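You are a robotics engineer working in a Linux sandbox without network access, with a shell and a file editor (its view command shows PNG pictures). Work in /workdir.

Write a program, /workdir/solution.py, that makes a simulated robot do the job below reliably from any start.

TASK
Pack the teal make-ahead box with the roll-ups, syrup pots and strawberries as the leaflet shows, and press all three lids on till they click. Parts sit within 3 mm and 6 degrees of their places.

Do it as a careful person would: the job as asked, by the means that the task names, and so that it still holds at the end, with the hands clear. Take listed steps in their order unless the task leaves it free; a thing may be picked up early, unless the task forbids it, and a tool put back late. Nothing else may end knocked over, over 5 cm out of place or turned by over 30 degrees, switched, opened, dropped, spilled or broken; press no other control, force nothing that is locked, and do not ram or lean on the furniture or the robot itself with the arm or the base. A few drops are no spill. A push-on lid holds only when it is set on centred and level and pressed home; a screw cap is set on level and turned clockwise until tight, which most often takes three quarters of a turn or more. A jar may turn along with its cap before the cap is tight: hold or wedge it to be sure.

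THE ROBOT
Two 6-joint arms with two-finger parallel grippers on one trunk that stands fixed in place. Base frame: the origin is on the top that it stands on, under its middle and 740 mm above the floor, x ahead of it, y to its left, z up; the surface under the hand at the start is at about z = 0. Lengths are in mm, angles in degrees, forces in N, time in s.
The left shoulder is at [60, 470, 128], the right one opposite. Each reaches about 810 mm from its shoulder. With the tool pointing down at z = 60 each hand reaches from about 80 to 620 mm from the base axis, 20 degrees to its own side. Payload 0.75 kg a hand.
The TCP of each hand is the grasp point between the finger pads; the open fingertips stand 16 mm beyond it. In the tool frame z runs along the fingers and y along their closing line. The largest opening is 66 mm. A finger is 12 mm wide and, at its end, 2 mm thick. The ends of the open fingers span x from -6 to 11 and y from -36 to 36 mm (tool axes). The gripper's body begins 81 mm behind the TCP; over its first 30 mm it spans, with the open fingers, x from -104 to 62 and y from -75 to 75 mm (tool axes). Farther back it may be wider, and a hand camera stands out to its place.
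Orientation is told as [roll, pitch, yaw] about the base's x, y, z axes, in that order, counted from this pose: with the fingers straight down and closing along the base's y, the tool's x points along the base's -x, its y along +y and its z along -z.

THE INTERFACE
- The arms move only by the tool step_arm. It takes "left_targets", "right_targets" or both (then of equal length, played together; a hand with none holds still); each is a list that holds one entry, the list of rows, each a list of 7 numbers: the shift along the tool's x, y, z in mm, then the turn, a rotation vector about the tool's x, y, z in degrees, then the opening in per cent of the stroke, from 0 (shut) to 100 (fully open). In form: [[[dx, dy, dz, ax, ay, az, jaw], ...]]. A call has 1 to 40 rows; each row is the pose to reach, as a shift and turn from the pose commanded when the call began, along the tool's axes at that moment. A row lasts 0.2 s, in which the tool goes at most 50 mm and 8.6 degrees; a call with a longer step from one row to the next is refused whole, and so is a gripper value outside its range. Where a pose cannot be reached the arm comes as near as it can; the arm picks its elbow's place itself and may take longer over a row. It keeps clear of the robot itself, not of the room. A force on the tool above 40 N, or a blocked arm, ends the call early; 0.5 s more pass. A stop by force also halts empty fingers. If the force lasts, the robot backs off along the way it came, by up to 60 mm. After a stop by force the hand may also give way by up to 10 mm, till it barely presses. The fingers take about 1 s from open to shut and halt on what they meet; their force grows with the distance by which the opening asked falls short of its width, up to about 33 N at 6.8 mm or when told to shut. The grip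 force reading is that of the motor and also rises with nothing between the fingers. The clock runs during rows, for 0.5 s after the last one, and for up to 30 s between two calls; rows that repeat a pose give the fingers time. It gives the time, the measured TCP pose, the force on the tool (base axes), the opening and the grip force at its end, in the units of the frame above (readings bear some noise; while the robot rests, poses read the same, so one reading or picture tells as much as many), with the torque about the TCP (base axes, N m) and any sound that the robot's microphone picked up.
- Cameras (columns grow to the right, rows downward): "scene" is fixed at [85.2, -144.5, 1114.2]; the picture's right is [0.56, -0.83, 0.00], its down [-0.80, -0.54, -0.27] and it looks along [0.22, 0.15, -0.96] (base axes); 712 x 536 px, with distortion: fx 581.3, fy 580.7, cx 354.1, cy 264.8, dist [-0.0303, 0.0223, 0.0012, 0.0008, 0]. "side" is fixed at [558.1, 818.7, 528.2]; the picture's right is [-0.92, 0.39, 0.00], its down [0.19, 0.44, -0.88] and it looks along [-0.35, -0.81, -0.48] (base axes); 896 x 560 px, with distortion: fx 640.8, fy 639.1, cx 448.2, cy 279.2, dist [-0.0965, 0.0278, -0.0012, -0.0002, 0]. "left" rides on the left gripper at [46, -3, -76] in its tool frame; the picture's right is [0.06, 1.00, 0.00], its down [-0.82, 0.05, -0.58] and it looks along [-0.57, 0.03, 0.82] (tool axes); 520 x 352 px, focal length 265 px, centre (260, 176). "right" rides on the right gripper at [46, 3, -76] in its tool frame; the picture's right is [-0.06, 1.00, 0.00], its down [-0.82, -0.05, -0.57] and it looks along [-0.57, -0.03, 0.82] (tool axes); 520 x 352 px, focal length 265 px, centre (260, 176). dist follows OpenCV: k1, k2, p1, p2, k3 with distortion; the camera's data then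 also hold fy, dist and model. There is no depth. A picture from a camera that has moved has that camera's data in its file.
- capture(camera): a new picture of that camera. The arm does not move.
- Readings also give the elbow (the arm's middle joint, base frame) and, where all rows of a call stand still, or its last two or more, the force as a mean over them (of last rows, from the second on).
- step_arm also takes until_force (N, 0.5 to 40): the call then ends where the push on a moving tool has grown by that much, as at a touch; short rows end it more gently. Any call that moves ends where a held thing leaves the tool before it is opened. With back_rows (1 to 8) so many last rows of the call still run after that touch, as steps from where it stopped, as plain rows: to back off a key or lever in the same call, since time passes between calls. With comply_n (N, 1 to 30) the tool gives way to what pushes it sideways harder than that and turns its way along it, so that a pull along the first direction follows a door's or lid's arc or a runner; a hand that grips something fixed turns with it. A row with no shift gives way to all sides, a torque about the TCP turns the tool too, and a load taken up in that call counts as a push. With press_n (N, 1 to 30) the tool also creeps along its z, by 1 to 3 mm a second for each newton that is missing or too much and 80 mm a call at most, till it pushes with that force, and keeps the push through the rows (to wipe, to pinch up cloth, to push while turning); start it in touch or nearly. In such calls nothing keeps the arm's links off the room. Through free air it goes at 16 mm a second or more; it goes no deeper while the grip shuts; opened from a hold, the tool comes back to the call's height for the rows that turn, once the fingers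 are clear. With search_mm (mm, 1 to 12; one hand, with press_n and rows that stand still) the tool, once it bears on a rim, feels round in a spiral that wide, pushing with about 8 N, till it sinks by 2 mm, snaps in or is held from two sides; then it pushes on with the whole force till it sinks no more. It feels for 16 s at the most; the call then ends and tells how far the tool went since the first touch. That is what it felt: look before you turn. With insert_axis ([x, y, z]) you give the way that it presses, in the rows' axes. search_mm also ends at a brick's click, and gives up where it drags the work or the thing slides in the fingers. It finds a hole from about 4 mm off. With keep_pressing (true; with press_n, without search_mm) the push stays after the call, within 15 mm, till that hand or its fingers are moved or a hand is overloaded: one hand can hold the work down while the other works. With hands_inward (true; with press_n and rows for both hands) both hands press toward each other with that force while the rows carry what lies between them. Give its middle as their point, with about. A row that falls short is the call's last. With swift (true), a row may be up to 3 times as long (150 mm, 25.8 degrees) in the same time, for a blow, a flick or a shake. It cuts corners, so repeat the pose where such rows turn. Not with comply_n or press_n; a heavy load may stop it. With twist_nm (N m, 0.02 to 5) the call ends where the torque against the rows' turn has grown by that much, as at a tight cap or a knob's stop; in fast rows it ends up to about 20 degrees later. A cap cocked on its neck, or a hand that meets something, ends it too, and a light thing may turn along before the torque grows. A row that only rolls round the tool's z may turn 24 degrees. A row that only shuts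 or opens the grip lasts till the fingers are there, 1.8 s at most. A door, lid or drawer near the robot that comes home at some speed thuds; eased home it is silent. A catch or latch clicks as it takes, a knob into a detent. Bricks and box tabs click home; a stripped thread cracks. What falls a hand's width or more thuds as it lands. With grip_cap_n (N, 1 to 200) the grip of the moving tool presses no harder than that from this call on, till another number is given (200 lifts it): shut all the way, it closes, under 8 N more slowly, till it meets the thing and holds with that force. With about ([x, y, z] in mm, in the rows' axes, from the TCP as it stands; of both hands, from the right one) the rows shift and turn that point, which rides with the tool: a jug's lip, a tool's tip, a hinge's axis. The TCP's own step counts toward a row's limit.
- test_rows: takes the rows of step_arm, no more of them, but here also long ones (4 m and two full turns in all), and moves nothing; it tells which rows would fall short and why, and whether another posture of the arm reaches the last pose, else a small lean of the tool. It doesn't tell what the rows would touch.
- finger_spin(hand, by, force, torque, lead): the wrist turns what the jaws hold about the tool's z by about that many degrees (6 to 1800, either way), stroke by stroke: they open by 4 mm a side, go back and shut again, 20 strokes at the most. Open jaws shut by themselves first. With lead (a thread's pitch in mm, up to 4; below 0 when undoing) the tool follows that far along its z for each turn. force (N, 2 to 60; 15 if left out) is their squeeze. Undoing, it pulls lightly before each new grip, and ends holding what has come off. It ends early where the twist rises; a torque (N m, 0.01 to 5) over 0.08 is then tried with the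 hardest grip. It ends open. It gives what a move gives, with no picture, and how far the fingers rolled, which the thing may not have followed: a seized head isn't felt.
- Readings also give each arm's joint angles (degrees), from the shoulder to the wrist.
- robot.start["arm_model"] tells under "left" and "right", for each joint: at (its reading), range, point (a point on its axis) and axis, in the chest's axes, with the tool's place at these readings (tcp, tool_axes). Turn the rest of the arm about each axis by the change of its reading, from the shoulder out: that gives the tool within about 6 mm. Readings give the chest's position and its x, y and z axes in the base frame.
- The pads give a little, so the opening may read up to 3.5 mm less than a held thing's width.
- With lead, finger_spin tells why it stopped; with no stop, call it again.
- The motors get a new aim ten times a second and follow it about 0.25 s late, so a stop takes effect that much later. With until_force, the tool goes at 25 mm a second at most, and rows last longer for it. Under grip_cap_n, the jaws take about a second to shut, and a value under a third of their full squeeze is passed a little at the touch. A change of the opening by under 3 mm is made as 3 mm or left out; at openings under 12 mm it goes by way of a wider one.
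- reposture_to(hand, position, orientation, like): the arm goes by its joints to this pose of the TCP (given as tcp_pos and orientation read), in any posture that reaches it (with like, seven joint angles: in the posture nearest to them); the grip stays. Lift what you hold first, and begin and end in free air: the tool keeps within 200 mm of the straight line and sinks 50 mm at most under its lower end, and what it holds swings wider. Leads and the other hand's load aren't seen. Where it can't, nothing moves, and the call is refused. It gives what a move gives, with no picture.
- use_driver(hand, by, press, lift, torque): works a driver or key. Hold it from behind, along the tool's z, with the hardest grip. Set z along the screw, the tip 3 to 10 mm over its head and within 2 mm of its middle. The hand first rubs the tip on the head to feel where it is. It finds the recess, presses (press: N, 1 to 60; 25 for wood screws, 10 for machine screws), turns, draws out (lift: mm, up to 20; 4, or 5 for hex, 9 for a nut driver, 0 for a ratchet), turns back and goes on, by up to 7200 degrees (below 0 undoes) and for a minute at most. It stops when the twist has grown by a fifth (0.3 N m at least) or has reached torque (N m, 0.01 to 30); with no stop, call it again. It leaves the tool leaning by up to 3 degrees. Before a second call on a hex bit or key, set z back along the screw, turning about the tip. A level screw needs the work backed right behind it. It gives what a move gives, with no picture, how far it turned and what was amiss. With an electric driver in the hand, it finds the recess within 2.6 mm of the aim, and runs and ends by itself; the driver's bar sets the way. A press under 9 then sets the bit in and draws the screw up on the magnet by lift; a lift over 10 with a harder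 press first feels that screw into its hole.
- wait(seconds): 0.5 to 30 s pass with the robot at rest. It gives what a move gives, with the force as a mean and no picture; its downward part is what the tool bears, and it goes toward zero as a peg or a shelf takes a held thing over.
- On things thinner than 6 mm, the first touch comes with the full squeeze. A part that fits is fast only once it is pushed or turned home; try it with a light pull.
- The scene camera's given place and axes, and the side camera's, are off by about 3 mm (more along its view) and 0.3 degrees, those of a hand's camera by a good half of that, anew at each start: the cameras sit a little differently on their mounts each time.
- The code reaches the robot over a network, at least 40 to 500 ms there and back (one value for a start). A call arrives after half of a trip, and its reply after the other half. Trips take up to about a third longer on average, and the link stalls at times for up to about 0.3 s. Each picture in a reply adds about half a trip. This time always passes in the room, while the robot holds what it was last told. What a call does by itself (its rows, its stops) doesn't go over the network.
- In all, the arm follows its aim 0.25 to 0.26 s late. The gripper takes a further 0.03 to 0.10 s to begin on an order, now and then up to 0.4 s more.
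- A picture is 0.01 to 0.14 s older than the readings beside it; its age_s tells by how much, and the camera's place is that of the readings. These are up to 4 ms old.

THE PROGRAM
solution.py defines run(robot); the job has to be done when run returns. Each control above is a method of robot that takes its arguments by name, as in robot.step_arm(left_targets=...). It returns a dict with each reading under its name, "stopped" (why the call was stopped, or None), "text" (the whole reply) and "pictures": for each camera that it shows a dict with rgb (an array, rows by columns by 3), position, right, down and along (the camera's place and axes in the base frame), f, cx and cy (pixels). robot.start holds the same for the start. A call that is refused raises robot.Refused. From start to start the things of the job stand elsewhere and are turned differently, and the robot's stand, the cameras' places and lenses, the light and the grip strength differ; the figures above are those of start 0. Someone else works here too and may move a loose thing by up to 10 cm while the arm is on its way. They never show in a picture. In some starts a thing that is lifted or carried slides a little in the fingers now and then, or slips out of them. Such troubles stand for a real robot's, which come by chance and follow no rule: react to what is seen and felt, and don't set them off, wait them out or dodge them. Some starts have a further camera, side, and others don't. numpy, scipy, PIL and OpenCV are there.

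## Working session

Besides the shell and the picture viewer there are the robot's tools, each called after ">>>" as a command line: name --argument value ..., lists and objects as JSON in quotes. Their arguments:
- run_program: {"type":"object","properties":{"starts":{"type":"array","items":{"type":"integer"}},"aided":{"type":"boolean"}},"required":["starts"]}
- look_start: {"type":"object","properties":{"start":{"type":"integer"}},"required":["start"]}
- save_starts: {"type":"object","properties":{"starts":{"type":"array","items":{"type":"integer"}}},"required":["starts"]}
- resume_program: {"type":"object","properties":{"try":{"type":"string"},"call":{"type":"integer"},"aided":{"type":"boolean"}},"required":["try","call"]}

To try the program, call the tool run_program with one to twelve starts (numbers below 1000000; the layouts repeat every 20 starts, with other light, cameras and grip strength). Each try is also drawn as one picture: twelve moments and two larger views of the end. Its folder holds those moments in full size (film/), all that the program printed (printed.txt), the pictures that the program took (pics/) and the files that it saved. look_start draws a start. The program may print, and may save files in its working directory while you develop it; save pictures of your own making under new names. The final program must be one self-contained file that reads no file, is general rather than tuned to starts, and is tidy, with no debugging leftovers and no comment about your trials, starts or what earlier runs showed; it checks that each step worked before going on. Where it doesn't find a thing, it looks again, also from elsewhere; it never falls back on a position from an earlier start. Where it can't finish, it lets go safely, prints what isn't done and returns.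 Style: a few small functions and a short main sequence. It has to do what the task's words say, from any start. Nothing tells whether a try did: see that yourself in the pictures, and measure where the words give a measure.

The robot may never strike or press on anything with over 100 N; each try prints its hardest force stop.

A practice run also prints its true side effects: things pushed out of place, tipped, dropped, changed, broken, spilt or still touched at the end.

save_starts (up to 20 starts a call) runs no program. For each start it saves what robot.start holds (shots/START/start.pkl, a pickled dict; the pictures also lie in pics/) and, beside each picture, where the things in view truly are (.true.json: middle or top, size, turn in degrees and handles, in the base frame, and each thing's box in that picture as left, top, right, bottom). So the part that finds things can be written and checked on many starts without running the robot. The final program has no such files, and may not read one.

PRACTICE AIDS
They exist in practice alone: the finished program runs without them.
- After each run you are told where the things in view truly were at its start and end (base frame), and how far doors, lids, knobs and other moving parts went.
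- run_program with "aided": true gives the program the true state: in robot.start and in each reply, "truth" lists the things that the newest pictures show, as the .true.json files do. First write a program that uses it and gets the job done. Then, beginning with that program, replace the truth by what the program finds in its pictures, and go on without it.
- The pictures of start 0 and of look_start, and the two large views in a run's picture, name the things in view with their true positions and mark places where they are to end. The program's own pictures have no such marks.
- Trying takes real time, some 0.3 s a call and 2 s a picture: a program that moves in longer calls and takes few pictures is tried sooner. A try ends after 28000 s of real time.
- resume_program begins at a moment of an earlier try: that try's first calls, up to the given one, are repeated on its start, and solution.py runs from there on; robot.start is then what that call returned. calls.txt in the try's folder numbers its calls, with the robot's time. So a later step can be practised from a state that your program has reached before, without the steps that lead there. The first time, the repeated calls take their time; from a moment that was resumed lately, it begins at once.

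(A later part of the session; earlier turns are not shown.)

View /workdir/w/s.png

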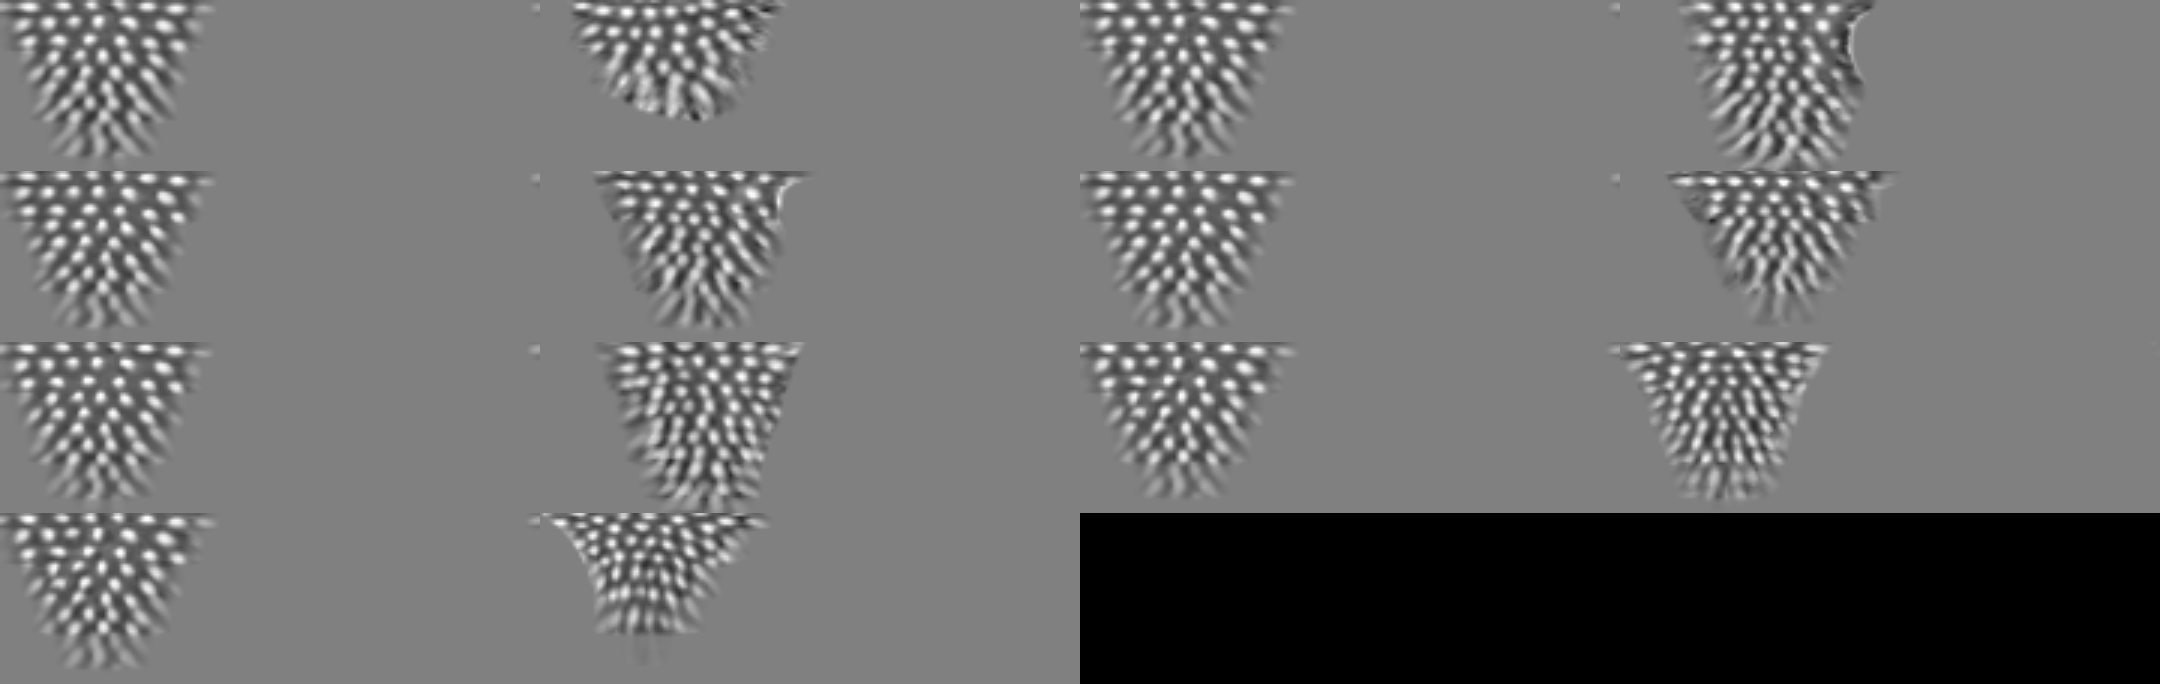

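```bash
cd /workdir && wc -l dev/src/*.py && cat dev/src/g_job.py
```

```text
  172 dev/src/a_geometry.py
  222 dev/src/b_vision.py
  216 dev/src/c_parts.py
   70 dev/src/d_belief.py
  244 dev/src/e_arm.py
  282 dev/src/f_room.py
  586 dev/src/g_job.py
 1792 total


# ---------------------------------------------------------------- finding

STATIONS = [(x, y, 10) for x, n in ((120, 2), (260, 3), (400, 3)) for y in 150 * np.arange(-n, n + 1)]
VIEWS = [(40, 42, 290), (0, 55, 350), (-36, 55, 350), (-40, 42, 290)]     # swerve, slant and distance


def visit(room, arm, target, *view):
    """Points a hand's camera at a target as well as it can, the other hand being out of the way."""
    other, tool = room.other(arm), arm.overview(target, *view)
    if apart(other.pose, tool) < 280:
        other.park()
    arm.jaw = STROKE
    if arm.strain(tool) < 1.3:
        with suppress(Setback):
            arm.travel(tool)


def spot(room, thing, target, swerves=(0,)):
    """Looks for a thing round a point, with the free hand that gets there best and as much broadside on as it can."""
    arm = min(room.free_arms(), key=lambda arm: arm.strain(arm.overview(target)))
    slants = [abs(wrap(heading(arm.overview(target, swerve)) - heading(thing.place()), 180)) for swerve in swerves]
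    visit(room, arm, target, swerves[np.argmax(slants)])
    return room.look(arm.side, thing)[thing]


def whereabouts(room, thing):
    """Points at which to seek a lost thing: its last place, those that the scene camera hints at, the whole table."""
    last = (*thing.place()[:2, 3], 10)
    if thing.place()[2, 3] > -50:
        yield last
    for arm in room.arms.values():
        arm.park()
    hints = [sighting.place for sighting in room.sightings(room.capture("scene"), thing)[:3]]
    thing.hunches = thing.hunches[:1] + hints
    yield from (hint[:3, 3] for hint in hints)
    yield from sorted(STATIONS, key=lambda station: norm(np.subtract(station, last)))


def confirm(room, thing):
    """Seeks a thing that has just been sighted afresh from another side, till two looks agree or it is gone."""
    for swerves in ((40, -40), (15, -15), (40, -40)):
        first = thing.place()
        thing.hunches = [] if thing.perched else [first]
        thing.lose()
        if not spot(room, thing, first[:3, 3], swerves) or apart(first, thing.place()) < 40:
            return


def find(room, thing):
    """Seeks a thing if it is lost."""
    for arm in room.arms.values():
        load = room.load(arm)
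        if load and not thing.known and not room.look(room.other(arm).side, thing)[thing] and load.kind is LID:
            put_back(room, arm)
    targets = whereabouts(room, thing)
    while not thing.known:
        target = next(targets, None)
        if target is None:
            raise Stuck(f"the {thing.kind.name} is nowhere to be seen")
        if spot(room, thing, target):
            confirm(room, thing)


def calibrate(room, arm):
    """Looks at the box from several sides, till each of them agrees with the others."""
    agreed = 0
    for view in VIEWS * 3:
        find(room, room.box)
        visit(room, arm, carried(room.box.place(), (0, 0, 30)), *view)
        agreed = agreed + 1 if room.calibrate_arm(arm) else 1
        if agreed == len(VIEWS):
            return


def check_find(room, thing):
    """Has a find from above borne out from near by, and a plate also broadside on, which shows where it ends."""
    if thing.known and thing.kind.plate:
        thing.loosen(variances(10, 0, 0, 0, 0, 0))
    if thing.known and (thing.rough or thing.kind.plate):
        if not spot(room, thing, thing.place()[:3, 3], (50, -50) if thing.kind.plate else (0,)):
            thing.lose()


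def survey(room):
    """Finds the things from above, calibrates the arms, and checks each find."""
    for arm in room.arms.values():
        arm.park()
        room.calibrate_mount(arm.side)
    room.look("scene", *room.things)
    for arm in room.arms.values():
        calibrate(room, arm)
        visit(room, arm, room.box.place()[:3, 3] + np.multiply(SHOULDERS[arm.side], (0, 0.65, 0)))
        room.look(arm.side)
        arm.park()
    for thing in room.things:
        if thing.kind is not TRAY:
            check_find(room, thing)
            find(room, thing)


# ---------------------------------------------------------------- planning

CLEAR = 80                # at this height the fingertips pass over everything
CARRY = 100               # how high the underside of a carried thing is


@dataclass(eq=False)
class Seat:
    """Where a part belongs, on the part in the seat base or else on the table."""

    kind: Kind
    base: object
    pose: np.ndarray
    meet: float           # from this far above it, the part may touch something
    drop: float = -1      # this far above it, the part is let go
    shy: float = 0        # how much higher than elsewhere the fingers take it here
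    cant: float = 0       # how far it is let go tilted about x, against the side to which it is apt to roll
    widest: float = STROKE  # how far the fingers may open as they let it go
    play: float = 3       # how far it may lie off sideways
    stress: tuple = (1, 1)  # how much a miss along x and along y counts
    snaps: bool = False
    thing: Thing = None
    lead: tuple = (0, 0)  # how far it is aimed off, against the misses so far
    tries: int = 0
    done: bool = False

    def leeway(self):
        """Half of the way from a loose base to its own place."""
        loose = self.base and self.base.drop > 0
        return (self.base.place() - self.base.thing.place())[:2, 3] / 2 if loose else np.zeros(2)

    def place(self):
        """Its pose in the room; where its base lies off its own place, it meets that halfway."""
        if not self.base:
            return self.pose
        return level(*self.leeway()) @ upright(self.base.thing.place(), 0) @ self.pose

    def bases(self):
        return [*self.base.bases(), self.base.thing] if self.base else []

    def jostle(self):
        """Allows for what it stands on having been nudged."""
        for base in self.bases():
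            base.loosen(base.kind.doubt(0.8, 0, 0))

    def tool(self, turn, height=0):
        """The pose of the tool that holds the part here."""
        return self.place() @ level(*self.lead, height, turn) @ pose(turn=(self.cant, 0, 0)) @ inv(self.thing.pose)

    def offset(self):
        """How far the part is off: sideways, upward at its highest end, and in angle."""
        kind, T = self.kind, inv(self.place()) @ self.thing.place()
        cosine = max(min(level(yaw=turn)[:3, k] @ T[:3, k] for k in kind.axes) for turn in kind.turns)
        ends = kind.shape.bounds[-1, :2] * (1, 2 in kind.axes)
        angle = np.degrees(np.arccos(min(cosine, 1)))
        aside = abs(T[:2, 3]) + abs(self.leeway() @ self.place()[:2, :2])
        return np.array([norm(aside * self.stress), T[2, 3] + abs(T[2, :2]) @ ends, angle])

    def aim_off(self):
        """Makes up for a small miss the next time."""
        miss = (inv(self.place()) @ self.thing.place())[:2, 3] * np.minimum(self.stress, 1) ** 2
        if norm(miss) < 4:
            self.lead = np.clip(self.lead - 0.6 * miss, -2, 2)

    def filled(self, margin=0):
        return (self.offset() < np.add((self.play, 3.5, 4.5), np.multiply((0.15, 0, 0.3), self.tries)) + margin).all()

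    def nearly_filled(self):
        return self.drop > 0 and (self.offset() < (15, 4, 35)).all()

    def upset(self):
        """Whether the empty box has been moved well away, or a part is gone or, lying loose, has been nudged."""
        if not self.base:
            return self.done and not self.thing.bears() and not self.filled(15)
        return self.done and not (self.thing.known and (self.drop < 0 or self.filled(0.35)))


def free_spot(room):
    """The place for the box, clear of other things, where both hands reach it best."""
    slab = Shape([BOX.shape.bounds], 8)
    spots = [level(x, y, 0, -90) for x, y in product(range(175, 330, 5), range(-65, 130, 5))]
    spots.sort(key=lambda spot: apart(spot, level(195, 5)))
    return next((spot for spot in spots if room.clearance(slab, spot, room.box) > 12), upright(room.box.place(), 0))


def elbow_room(room, thing, tool, jaw):
    """How near the hand comes to the neighbours of a thing."""
    return room.clearance(hand_shape(round(jaw)), tool, thing)


def jaw_for(room, thing, tool):
    """The widest opening round a thing that its neighbours allow."""
    jaws = np.minimum(thing.kind.girth(inv(thing.place()) @ tool) + np.array([16, 12, 9, 6, 4]), STROKE)
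    gaps = np.array([elbow_room(room, thing, tool, jaw) for jaw in jaws])
    return jaws[np.argmax(gaps >= min(2, gaps.max() - 0.3))]


def awkwardness(room, arm, thing, tool, girth):
    strain = max(arm.strain(tool), arm.strain(raised(tool, CARRY)))
    if strain > 1.3:
        return 10 * strain
    gaps = np.array([elbow_room(room, thing, tool, girth + more) for more in (-2, 7)])
    return strain ** 4 + (np.maximum(5 - gaps, 0) ** 2).sum() / 60


def swerve_cost(arm, A, B):
    """A small cost for how far the wrist rolls between two tool poses."""
    return abs(joint_angles(arm.side, A)[5] - joint_angles(arm.side, B)[5]) / 1500


def options(room, thing, goal, fishing):
    """The cost of each arm and grip for taking a part from where it is to a goal."""
    for arm, grip in product(room.free_arms(), thing.kind.grips(fishing)):
        grips, girth = [level(yaw=turn) @ grip for turn in thing.kind.turns], thing.kind.girth(grip)
        ends = [(awkwardness(room, arm, thing, goal @ grip, girth), goal @ grip) for grip in grips]
        ends = sorted(ends, key=lambda end: end[0])[:4]
        for grip in grips:
            tool = upright(thing.place()) @ grip
            cost = min(cost + swerve_cost(arm, tool, end) for cost, end in ends)
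            cost += awkwardness(room, arm, thing, tool, girth)
            cost += apart(tool, arm.pose) / 2000 + swerve_cost(arm, arm.pose, tool) / 2
            cost += 0.3 * sum(norm(twist(inv(tool) @ failed) * (3, 3, 3, 1, 1, 1)) < 20 for failed in thing.tried)
            off_centre = thing.kind.soft and abs(carried(grip, PAD)[0]) > 5
            yield cost + 0.2 * norm(grip[:2, 2]) + 0.15 * off_centre, arm, grip


def plan(room, seat):
    """The best arm and grip, and whether they take the part to its seat or only out of a corner of the box."""
    thing = seat.thing
    plans = [(*option, True) for option in options(room, thing, seat.place(), False)]
    if thing.parent and thing.origin is not None and seat.offset()[0] > 4:
        plans += [(cost + 2, *way, False) for cost, *way in options(room, thing, thing.origin, True)]
    return min(plans, key=lambda option: option[0])[1:]


# ---------------------------------------------------------------- handling

def backed(tool, height):
    """The tool drawn back along its axis till its tips are at least this high."""
    return tool @ pose((0, 0, max(0, height - carried(tool, PAD)[2]) / tool[2, 2]))


def above(thing, grip, height):
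    """The pose of the open hand that looks at a thing on its way to a grip."""
    return backed(upright(thing.place()) @ grip, height) @ pose((thing.kind.peek, 0, 0))


def watch(room, arm, seat, busy=None):
    """Posts a hand where it sees a seat from the side; parks it if it holds something or would be in the way."""
    target, out = (*seat.place()[:2, 3], 50), np.sign(SHOULDERS[arm.side][1])
    post = min((arm.viewpoint(target, -yaw * out, 55, 350) for yaw in (110, 118, 126)),
               key=lambda tool: max(arm.strain(tool), 1.1))
    if room.load(arm) or arm.strain(post) > 1.3 or busy is not None and apart(post, busy) < 150:
        arm.park()
    elif norm(arm.miss(post)) > 25:
        arm.jaw = STROKE
        arm.travel(post)


def inspect(room, arm, seat, verdict=None):
    """Measures a part at its seat with the hand over it and with the other one.

    Tells whether the part is seen, plainly missing (False) or neither, counting in an earlier verdict.
    """
    part, bases = seat.thing, seat.bases()
    near = room.look(arm.side, *bases, part)
    far = room.look(room.other(arm).side, *bases, *[part] * (part.held() or not near.get(part)))
    verdict = either(verdict, near.get(part), far.get(part))
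    if part.held():
        feel(arm, part)
        verdict = either(verdict, room.measure(room.shots[arm.side], part))
        if verdict is False or part.pose[2, 2] > -0.82:
            give_up_hold(room, arm)
    hidden = part.kind is LID and room.box.covers(part.place())
    insist(room.box, hidden or either(near.get(room.box), far.get(room.box)) is not False)
    return verdict


def either(*verdicts):
    return max((verdict for verdict in verdicts if verdict is not None), default=None)


def insist(thing, there):
    if not there:
        thing.lose()
        raise Setback(f"the {thing.kind.name} is not where it was")


def feel(arm, thing):
    if not thing.kind.fills(arm.opening):
        raise Setback(f"the {thing.kind.name} is not between the fingers")


def approach(room, arm, seat, grip):
    """Brings the open hand over a part and measures it, from high and from low."""
    thing = seat.thing
    thing.tried.append(upright(thing.place()) @ grip)
    hover = backed(thing.tried[-1], thing.span_z()[1] + 85)
    watch(room, room.other(arm), seat, hover)
    arm.jaw = STROKE
    arm.travel(min(hover @ pose((35, 0, 0)), hover, key=lambda tool: max(arm.strain(tool), 0.9)))
    verdict = room.look(arm.side, *thing.ancestors(), thing)[thing]
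    insist(thing, verdict or thing.parent)
    arm.move(above(thing, grip, max(CLEAR, thing.span_z()[1] + 18)))
    if thing.parent:
        insist(thing, inspect(room, arm, seat, verdict) is not False)
    else:
        insist(thing, room.look(arm.side, thing)[thing])


def grasp(room, arm, thing, grip):
    """Closes the hand on the thing below it."""
    kind, tool = thing.kind, upright(thing.place()) @ grip
    arm.set_jaw(jaw_for(room, thing, tool))
    arm.move(above(thing, grip, thing.span_z()[1] + 5), pace=8, until_force=15)
    insist(thing, room.look(arm.side, thing)[thing] is not False)
    tool = upright(thing.place()) @ grip
    arm.move(tool, pace=5, touch=True, until_force=15)
    if norm(arm.miss(tool)) > 4.5:
        raise Setback(f"the fingers do not get round the {kind.name}")
    arm.set_jaw(0, grip_cap_n=kind.squeeze)
    insist(thing, kind.fills(arm.opening))
    if thing.origin is None or not thing.parent:
        thing.origin = upright(thing.place())
    thing.hold(arm, grip)


def pick_up(room, arm, thing, grip):
    grasp(room, arm, thing, grip)
    arm.move(raised(arm.pose, 25), pace=6, touch=True)
    feel(arm, thing)
    room.look(arm.side, thing)


def wiggle(arm, goal, radius):
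    """Circles the tips round a goal, by the wrist alone."""
    angles = np.arange(1, 13) * np.pi / 5
    sizes = np.degrees(radius / 240) * np.r_[0.5, np.ones(9), 0.5, 0]
    turns = sizes[:, None] * np.c_[np.sin(angles), np.cos(angles), 2 * np.sin(1.5 * angles)]
    arm.move(*[goal @ pose((0, 0, -WRIST)) @ pose(turn=turn) @ pose((0, 0, WRIST)) for turn in turns], touch=True)


def carry(room, arm, seat):
    """Brings the part in a hand just over its seat; gives the turn in which it will go in."""
    thing = seat.thing
    turn = min(seat.kind.turns, key=lambda turn: awkwardness(room, arm, thing, seat.tool(turn), seat.kind.width)
               + swerve_cost(arm, arm.pose, seat.tool(turn)))
    top = CARRY - seat.pose[2, 3] - seat.kind.bottom
    arm.move(raised(arm.pose, max(0, CARRY - thing.span_z()[0])), pace=10, touch=True)
    aside = [220 * np.sign(SHOULDERS[arm.side][1])] * (seat.kind is LID)    # the lid will hide the box
    for y in [*aside, 0]:
        arm.move(level(y=y) @ seat.tool(turn, top), pace=15)
        watch(room, room.other(arm), seat)
        inspect(room, arm, seat)
    thing.hunches = [seat.place() @ level(yaw=turn)]
    for height in (seat.meet + 14, seat.meet + 4):
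        arm.move(seat.tool(turn, min(height, top)), pace=6)
    inspect(room, arm, seat)
    return turn


def lower(room, arm, seat, turn, height):
    """Takes the part in a hand down to a height over its seat, wiggling it if it catches."""
    for radius in (0, 1, 1.8, 2.6, 3.4):
        goal = seat.tool(turn, height)
        if apart(goal, arm.within_reach(goal)) > 5:
            give_up_hold(room, arm)
        if radius:
            wiggle(arm, goal, radius)
        else:
            arm.move(goal, pace=3, touch=True)
        arm.steer(goal)
        if height > seat.meet:
            return
        if radius or height > seat.meet - 6.5 or height == seat.drop > 0:
            seat.jostle()
            inspect(room, arm, seat)
        if not seat.base or seat.offset()[1] < max(height, 1.5) + 1.5 + 1.5 * seat.tries:
            return
    raise Setback(f"the {seat.kind.name} does not go in")


def insert(room, arm, seat):
    """Takes the part in a hand to its seat and lowers it in, in steps too short to push hard."""
    seat.tries = min(seat.tries + 1, 4)
    turn = carry(room, arm, seat)
    for height in [seat.meet + 2, *np.arange(seat.meet - 5.5, seat.drop + 1, -7), seat.drop]:
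        lower(room, arm, seat, turn, height)
        if seat.drop < 0 and height < seat.meet and seat.offset()[0] > seat.play + 0.5 + 0.5 * seat.tries:
            raise Setback(f"the {seat.kind.name} goes in beside its slot")
    if seat.drop > 0:
        arm.settle(seat.tool(turn, seat.drop))
    leave(room, arm, seat)


def open_up(arm, jaw):
    """Opens the fingers and lifts them a little; gives the pose in which they opened.

    If they wedge themselves between ribs, they shut again and open a little higher up.
    """
    jaw = max(jaw, arm.opening + 3.2)
    arm.set_jaw(jaw)
    low = arm.pose
    arm.move(low @ pose((0, 0, -13)), pace=4, touch=True)
    if arm.opening < arm.jaw - 1.2:
        arm.move(low, pace=3, touch=True)
        arm.set_jaw(0)
        arm.move(raised(low, 5), pace=3, touch=True)
        arm.set_jaw(jaw)
    return low


def let_go(room, arm, thing, z, base=None, widest=STROKE):
    """Opens the fingers round a thing, which settles at about the height z, and draws them back."""
    place = open_up(arm, min(jaw_for(room, thing, arm.pose), widest)) @ thing.pose
    doubt = BOX.doubt(3, 0.3, 0.15) if thing is room.box else thing.kind.doubt(1.2, 0.8, 0.8)
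    thing.rest(upright(place, z), doubt, base)
    arm.move(backed(arm.pose, max(CLEAR, thing.span_z()[1] + 18)), pace=8, touch=True)


def leave(room, arm, seat):
    let_go(room, arm, seat.thing, seat.pose[2, 3], seat.base and seat.base.thing, seat.widest)
    seat.jostle()


def shift(room, arm, seat, grip):
    """Moves a part that lies loose in its seat to its place."""
    if seat.tries > 1:
        seat.aim_off()
    seat.tries = min(seat.tries + 1, 4)
    grasp(room, arm, seat.thing, raised(grip, seat.shy))
    turn = min(seat.kind.turns, key=lambda turn: abs(wrap(heading(seat.tool(turn)) - heading(arm.pose))))
    arm.move(raised(arm.pose, 3.5), seat.tool(turn, 3.5), pace=2, touch=True)
    seat.jostle()
    inspect(room, arm, seat)
    arm.settle(seat.tool(turn, min(seat.drop, 3)))
    leave(room, arm, seat)


def put_back(room, arm):
    """Sets what a hand holds down where it lay outside the box."""
    thing = room.load(arm)
    tool, height = thing.origin @ inv(thing.pose), arm.pose[2, 3] + CARRY - thing.span_z()[0]
    arm.travel(raised(tool, 25), height, pace=10, touch=True)
    arm.move(tool, pace=5, touch=True)
    let_go(room, arm, thing, thing.origin[2, 3])


def give_up_hold(room, arm):
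    """Puts back a part that has tipped in the fingers, so that it can be taken afresh."""
    name = room.load(arm).kind.name
    put_back(room, arm)
    raise Setback(f"the {name} has tipped in the fingers")


def press(room, arm, seat):
    """Presses on the middle of a lid with the shut fingers, harder and harder till it clicks."""
    lid = seat.thing
    tools = [level(*carried(lid.place(), (0, 0, lid.kind.top)), yaw) @ DOWN @ pose(-np.array(PAD)) for yaw in ROUND]
    tool = min(tools, key=lambda tool: max(arm.strain(tool), 0.7) + swerve_cost(arm, arm.pose, tool)
               - elbow_room(room, lid, tool, 8) / 50)
    arm.set_jaw(8, grip_cap_n=200)
    arm.move(backed(tool, lid.span_z()[1] + 40))
    if arm.opening > 11:
        raise Setback("the fingers do not shut")
    arm.move(raised(tool, 4), pace=6)
    arm.move(raised(tool, -3), pace=3, touch=True)
    for force in (20, 26, 30):
        if not arm.clicked:
            arm.send([arm.aim] * 25, press_n=force)
    arm.draw_back(80)
    seat.jostle()
    return arm.clicked


def recover(room):
    """After a setback: notes what has left the fingers, and draws low hands back."""
    for arm in [*room.arms.values()] * 2:
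        thing = room.load(arm)
        with suppress(Setback):
            if thing and thing.kind.fills(arm.opening):
                arm.set_jaw(0)
            if thing and not thing.kind.fills(arm.opening):
                thing.lose()
            if carried(arm.pose, PAD)[2] < CLEAR + 15:
                if arm.jaw == 0 and not room.load(arm):
                    open_up(arm, arm.opening + 9)
                arm.draw_back(70)


def attempt(room, seat):
    """Takes the next step toward filling a seat."""
    thing = seat.thing
    find(room, thing)
    if thing.held():
        return insert(room, thing.parent, seat)
    arm, grip, direct = plan(room, seat)
    approach(room, arm, seat, grip)
    if seat.filled():
        seat.done = not seat.snaps or room.clicked()
        if seat.done or press(room, arm, seat):
            return
        arm, grip, direct = plan(room, seat)
        approach(room, arm, seat, grip)
    if direct and seat.nearly_filled():
        return shift(room, arm, seat, grip)
    pick_up(room, arm, thing, grip)
    return insert(room, arm, seat) if direct else put_back(room, arm)


def fill(room, seat, taken):
    """Gets a part that isn't taken into a seat, trying again after setbacks."""
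    spare = [thing for thing in room.things if thing.kind is seat.kind and thing not in taken]
    seat.thing = seat.thing or min(spare, key=lambda thing: (not thing.known, apart(thing.place(), seat.place())))
    seat.done = False
    for arm in room.arms.values():
        arm.clicked = False
    for _ in range(14):
        try:
            find(room, room.box)
            if seat.base and seat.base.upset():
                fill(room, seat.base, taken)
            attempt(room, seat)
        except Setback as trouble:
            print("Setback:", trouble)
            recover(room)
        if seat.done:
            seat.thing.tried, seat.lead = [], (0, 0)
            return
    raise Stuck(f"the {seat.kind.name} could not be put in place")


# ---------------------------------------------------------------- the job

def leaflet():
    """The seats in the leaflet's order."""
    box = Seat(BOX, None, level(), 10, play=15)
    rack = Seat(RACK, box, level(-54.5, 0.3, 4.3), 51.7, drop=2.5, shy=2.5, play=0.85, stress=(0.65, 1.1), lead=(0.6, 0))
    pots = [Seat(POT, box, level(83, y, 4.4), 6.6) for y in (47, -47)]
    return [box, Seat(LONG, box, level(8, 0, 4, 90), 38.5, play=2, stress=(0.5, 1)),
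            Seat(SHORT, box, level(61.1, 0, 4), 38.5, play=2, stress=(0.5, 1)), rack,
            *[Seat(ROLL, rack, level(0, y, 20.5), 9, drop=3, shy=3, play=1.8, stress=(1, 0.5)) for y in CRADLES],
            *pots, *[Seat(CAP, pot, level(z=30.8), 6.2, snaps=True) for pot in pots],
            *[Seat(BERRY, box, level(36.1, y, 4, 90), 9, drop=5.4, shy=6, widest=44.2, play=2) for y in (47, -47)],
            Seat(LID, box, level(z=49), 7, play=6, snaps=True)]


def review(room, seats):
    """Measures what lies in the box once more, with each hand from above."""
    parts, verdicts = [seat for seat in seats if seat.base and seat.done], []
    for arm in room.arms.values():
        visit(room, arm, carried(room.box.place(), (0, 0, 30)), 0, 20, 240)
        verdicts.append(room.look(arm.side, room.box, *[seat.thing for seat in parts if seat.drop > 0]))
    for seat in parts:
        if seat.kind is not POT and either(*[seen.get(seat.thing) for seen in verdicts]) is False:
            seat.thing.lose()


def finish(room):
    """Sets down whatever is still held, and parks the hands."""
    for arm in room.arms.values():
        try:
            if room.load(arm):
                put_back(room, arm)
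            arm.park()
        except Setback as trouble:
            print("Setback:", trouble)


def run(robot):
    room, seats = Room(robot), leaflet()
    try:
        survey(room)
        seats[0].pose = free_spot(room)
        for seat in seats:
            if seat.kind is LID:
                review(room, seats)
            for due in chain(filter(Seat.upset, seats), [seat]):
                fill(room, due, [other.thing for other in seats])
    except (Setback, Stuck) as trouble:
        print("Stopped:", trouble)
    finish(room)
    undone = [seat.kind.name for seat in seats if not seat.done]
    print("Not done: " + ", ".join(undone) if undone else "The box is packed and its three lids have clicked.")
```

```bash
cd /workdir && cat dev/exp_rel3.py; cat dev/exp_t.py; cat dev/relsum.py; cat dev/mk.sh
```

```text
VAR = dict(step=None)
_measure2 = Room.measure
Room.measure = lambda self, shot, thing, slacks=(): None if getattr(thing, 'fake', 0) else _measure2(self, shot, thing, slacks)


def true_berry(thing):
    c = [t for t in DBG['truth'] or [] if t['name'] == 'garnish strawberry']
    return min(c, key=lambda t: norm(t['centre'] - thing.place()[:3, 3]))


def undo(room, seat, home):
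    """truth-based righting on the tray"""
    b = seat.thing; sign = 1
    for k in range(5):
        find(room, b); arm, grip, _ = plan(room, seat)
        grip = min([level(*BERRY.holds[0]) @ level(yaw=s) @ DOWN @ pose((-PAD[0], 0, BERRY.past - PAD[2])) for s in (0, 180)], key=lambda g: abs(joint_angles(arm.side, upright(b.place()) @ g)[5]))
        if k == 0 and any(t['name'] == 'garnish strawberry' and norm(t['centre'] - b.place()[:3, 3]) < 30 for t in DBG['truth']) and true_berry(b)['tilt'] < 4: return True
        approach(room, arm, seat, grip); t = true_berry(b)
        if t['tilt'] < 4: return True
        if t['tilt'] > 50: return False
        if abs(t['tilt'] - 29) < 2: phi = 29
        else: phi = sign * t['tilt']
        P = level(*b.place()[:3, 3], t['yaw'])
        pick = P @ pose((0, 0, 8)) @ pose(turn=(-phi / 2, 0, 0)) @ pose((0, 0, -8)) @ grip
        arm.set_jaw(56); arm.move(backed(pick, 40), pace=10); arm.move(pick, pace=5); arm.settle(pick)
        arm.set_jaw(0, grip_cap_n=5); rel = inv(P) @ arm.pose
        arm.move(raised(arm.pose, 8), pace=4, touch=True)
        goal = home @ pose((0, 0, 16)) @ pose(turn=(phi, 0, 0)) @ pose((0, 0, -15))
        arm.move(raised(goal @ rel, 7), pace=4); arm.move(goal @ rel, pace=2, touch=True)
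        arm.set_jaw(47); b.rest(home, BERRY.doubt(2, .5, .5)); arm.move(backed(arm.pose, 80), pace=8)
        room.look(arm.side, b); t2 = true_berry(b); say('\nUNDO', t['tilt'], phi, t2['tilt'])
        if t2['tilt'] > t['tilt'] + 5: sign = -sign
    return False


def run(robot):
    import random
    try:
        robot = Spy(robot); room = Room(robot); seats = leaflet(); survey(room); seats[0].pose = free_spot(room)
        fill(room, seats[0], []); fakes = []
        for seat in seats:
            if seat.kind in (LONG, SHORT, POT, CAP):
                f = Thing(room.belief, seat.kind); f.restart(seat.base.pose @ seat.pose if seat.kind is CAP else seat.pose, np.zeros((6, 6)), room.box); f.fake = True; fakes.append(f)
        room.things += fakes
        def faking(on):
            for f in fakes: f.known = on
        S = [s for s in seats if s.kind is BERRY]; B = [t for t in room.things if t.kind is BERRY]
        for s, b in zip(S, B): s.thing = b; s.home = upright(b.place()); s.y = s.pose[1, 3]
        rnd = random.Random(int(robot.start['left_tcp_pos'][0] * 1000)); t0 = time.time(); n = 0; start = DBG['calls']
        trials = TRIALS(); rnd.shuffle(trials)
        while trials and S and DBG['calls'] - start < LIMIT:
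            DBG['log'].clear(); n += 1; seat = S[n % len(S)]; b = seat.thing
            try:
                VAR['step'] = None; faking(False); BERRY.holds = [(0, 0, 11.2, 90)]
                if b.held(): put_back(room, b.parent)
                find(room, room.box); find(room, b)
                if b.parent:
                    arm = room.arms['left']; grips = [level(-4, 0, 14.5, s) @ DOWN @ pose((-PAD[0], 0, 4 - PAD[2])) for s in (0, 180)]
                    grip = min(grips, key=lambda g: max(arm.strain(upright(b.place()) @ g), arm.strain(seat.home @ g)))
                    room.other(arm).park(); arm.jaw = STROKE; arm.travel(above(b, grip, 80)); insist(b, room.look(arm.side, room.box, b)[b] is not False)
                    pick_up(room, arm, b, grip); b.origin = raised(seat.home, 0.5); put_back(room, arm); room.look(arm.side, b)
                else: room.look('left', b)
                if not undo(room, seat, seat.home): S.remove(seat); print('gave up on a berry'); continue
                cant, hop = trials.pop(); drop = 5.4; seat.cant = cant; faking(True); off = np.array([rnd.choice((-2.5, 2.5)), rnd.uniform(-1, 1)]) * (rnd.random() < .5)
                seat.drop = drop; seat.pose = level(36.1 + off[0], seat.y + off[1], 4, 90); seat.tries = 0; VAR['hop'] = hop
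                arm, grip, _ = plan(room, seat); approach(room, arm, seat, grip); pick_up(room, arm, b, grip)
                insert(room, arm, seat)
                for what in ('ins%s' % cant, 'hop%s' % hop):
                    used = arm; arm, grip, _ = plan(room, seat); approach(room, arm, seat, grip); t = true_berry(b)
                    box = [true_pose(x) for x in DBG['truth'] if x['name'] == 'make-ahead box'][0]; T = inv(box) @ true_pose(t)
                    say('\nRES', 0, what, 44, 0, used.side, round(seat.y), 'true %.1f %.1f %.0f tilt %s' % (*(T - seat.pose)[:2, 3], heading(T) - 90, t['tilt']))
                    if t['tilt'] > 7 or what.startswith('hop'): break
                    seat.cant = hop; seat.pose = level(36.1, seat.y, 4, 90); shift(room, arm, seat, grip)
            except Setback as e:
                say('\nSetback', e); VAR['step'] = None; recover(room)
        finish(room)
    except Exception: print(traceback.format_exc())
LIMIT = 1400
def TRIALS(): return [(cant, hop) for cant in (11, 14, 17) for hop in (12, 15, 18)] * 6
import sys,glob,re,collections
import numpy as np
R=[]
for pat in sys.argv[1:]:
  for f in sorted(glob.glob(f'/workdir/runs/{pat}*/trace.txt')):
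    L=open(f).read().split('\n'); pend=None
    for i,l in enumerate(L):
        if l.startswith('-- let_go strawberry box'):
            held=[x for x in L[:i] if x.startswith('  #')][-1]
            g=lambda x:[float(v) for v in re.search(r'[lr] \(([-\d.]+) ([-\d.]+) ([-\d.]+) \|.*tilt ([\d.]+)\) o([\d.]+)',x).groups()]
            pend=g(held),g(L[i+1]),g(L[i+2]),re.search(r'#(\d+)',L[i+1]).group(1)
        if l.startswith('RES'):
            w=l.split(); R.append(dict(run=f.split('/')[-2],drop=w[2],step=w[3],lean=w[4],arm=w[5],y=w[6],dx=float(w[8]),dy=float(w[9]),yaw=float(w[10]),tilt=float(w[12]),z=pend[0][2],o0=pend[0][4],o1=pend[1][4],rise=pend[2][2]-pend[1][2],call=pend[3]))
def show(name,S):
    if not S: return
    ok=[r for r in S if r['tilt']<8]
    print('%-26s n=%3d rolled %2d  off %2d  dx %.1f±%.1f dy %.1f±%.1f z %.1f'%(name,len(S),len(S)-len(ok),sum(np.hypot(r['dx'],r['dy'])>2.5 for r in ok),*[f([r[k] for r in ok]) for k in('dx','dy') for f in(np.mean,np.std)],np.mean([r['z'] for r in S])))
show('all',R)
for keys in (['drop'],['step'],['lean'],['y'],['arm'],['step','drop'],['step','lean']):
    for v in sorted({tuple(r[k] for k in keys) for r in R}): show(str(keys)+' '.join(v),[r for r in R if tuple(r[k] for k in keys)==v])
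for r in R:
    if r['tilt']>=8: print(*r.values())
#!/bin/bash
cd /workdir; cat dev/src/*.py dev/dbg.py > solution.py && cd w && python3 -c "import sys; sys.path.insert(0,'..'); import solution" && awk 'length>120{print FILENAME": "FNR}' ../dev/src/*.py
```

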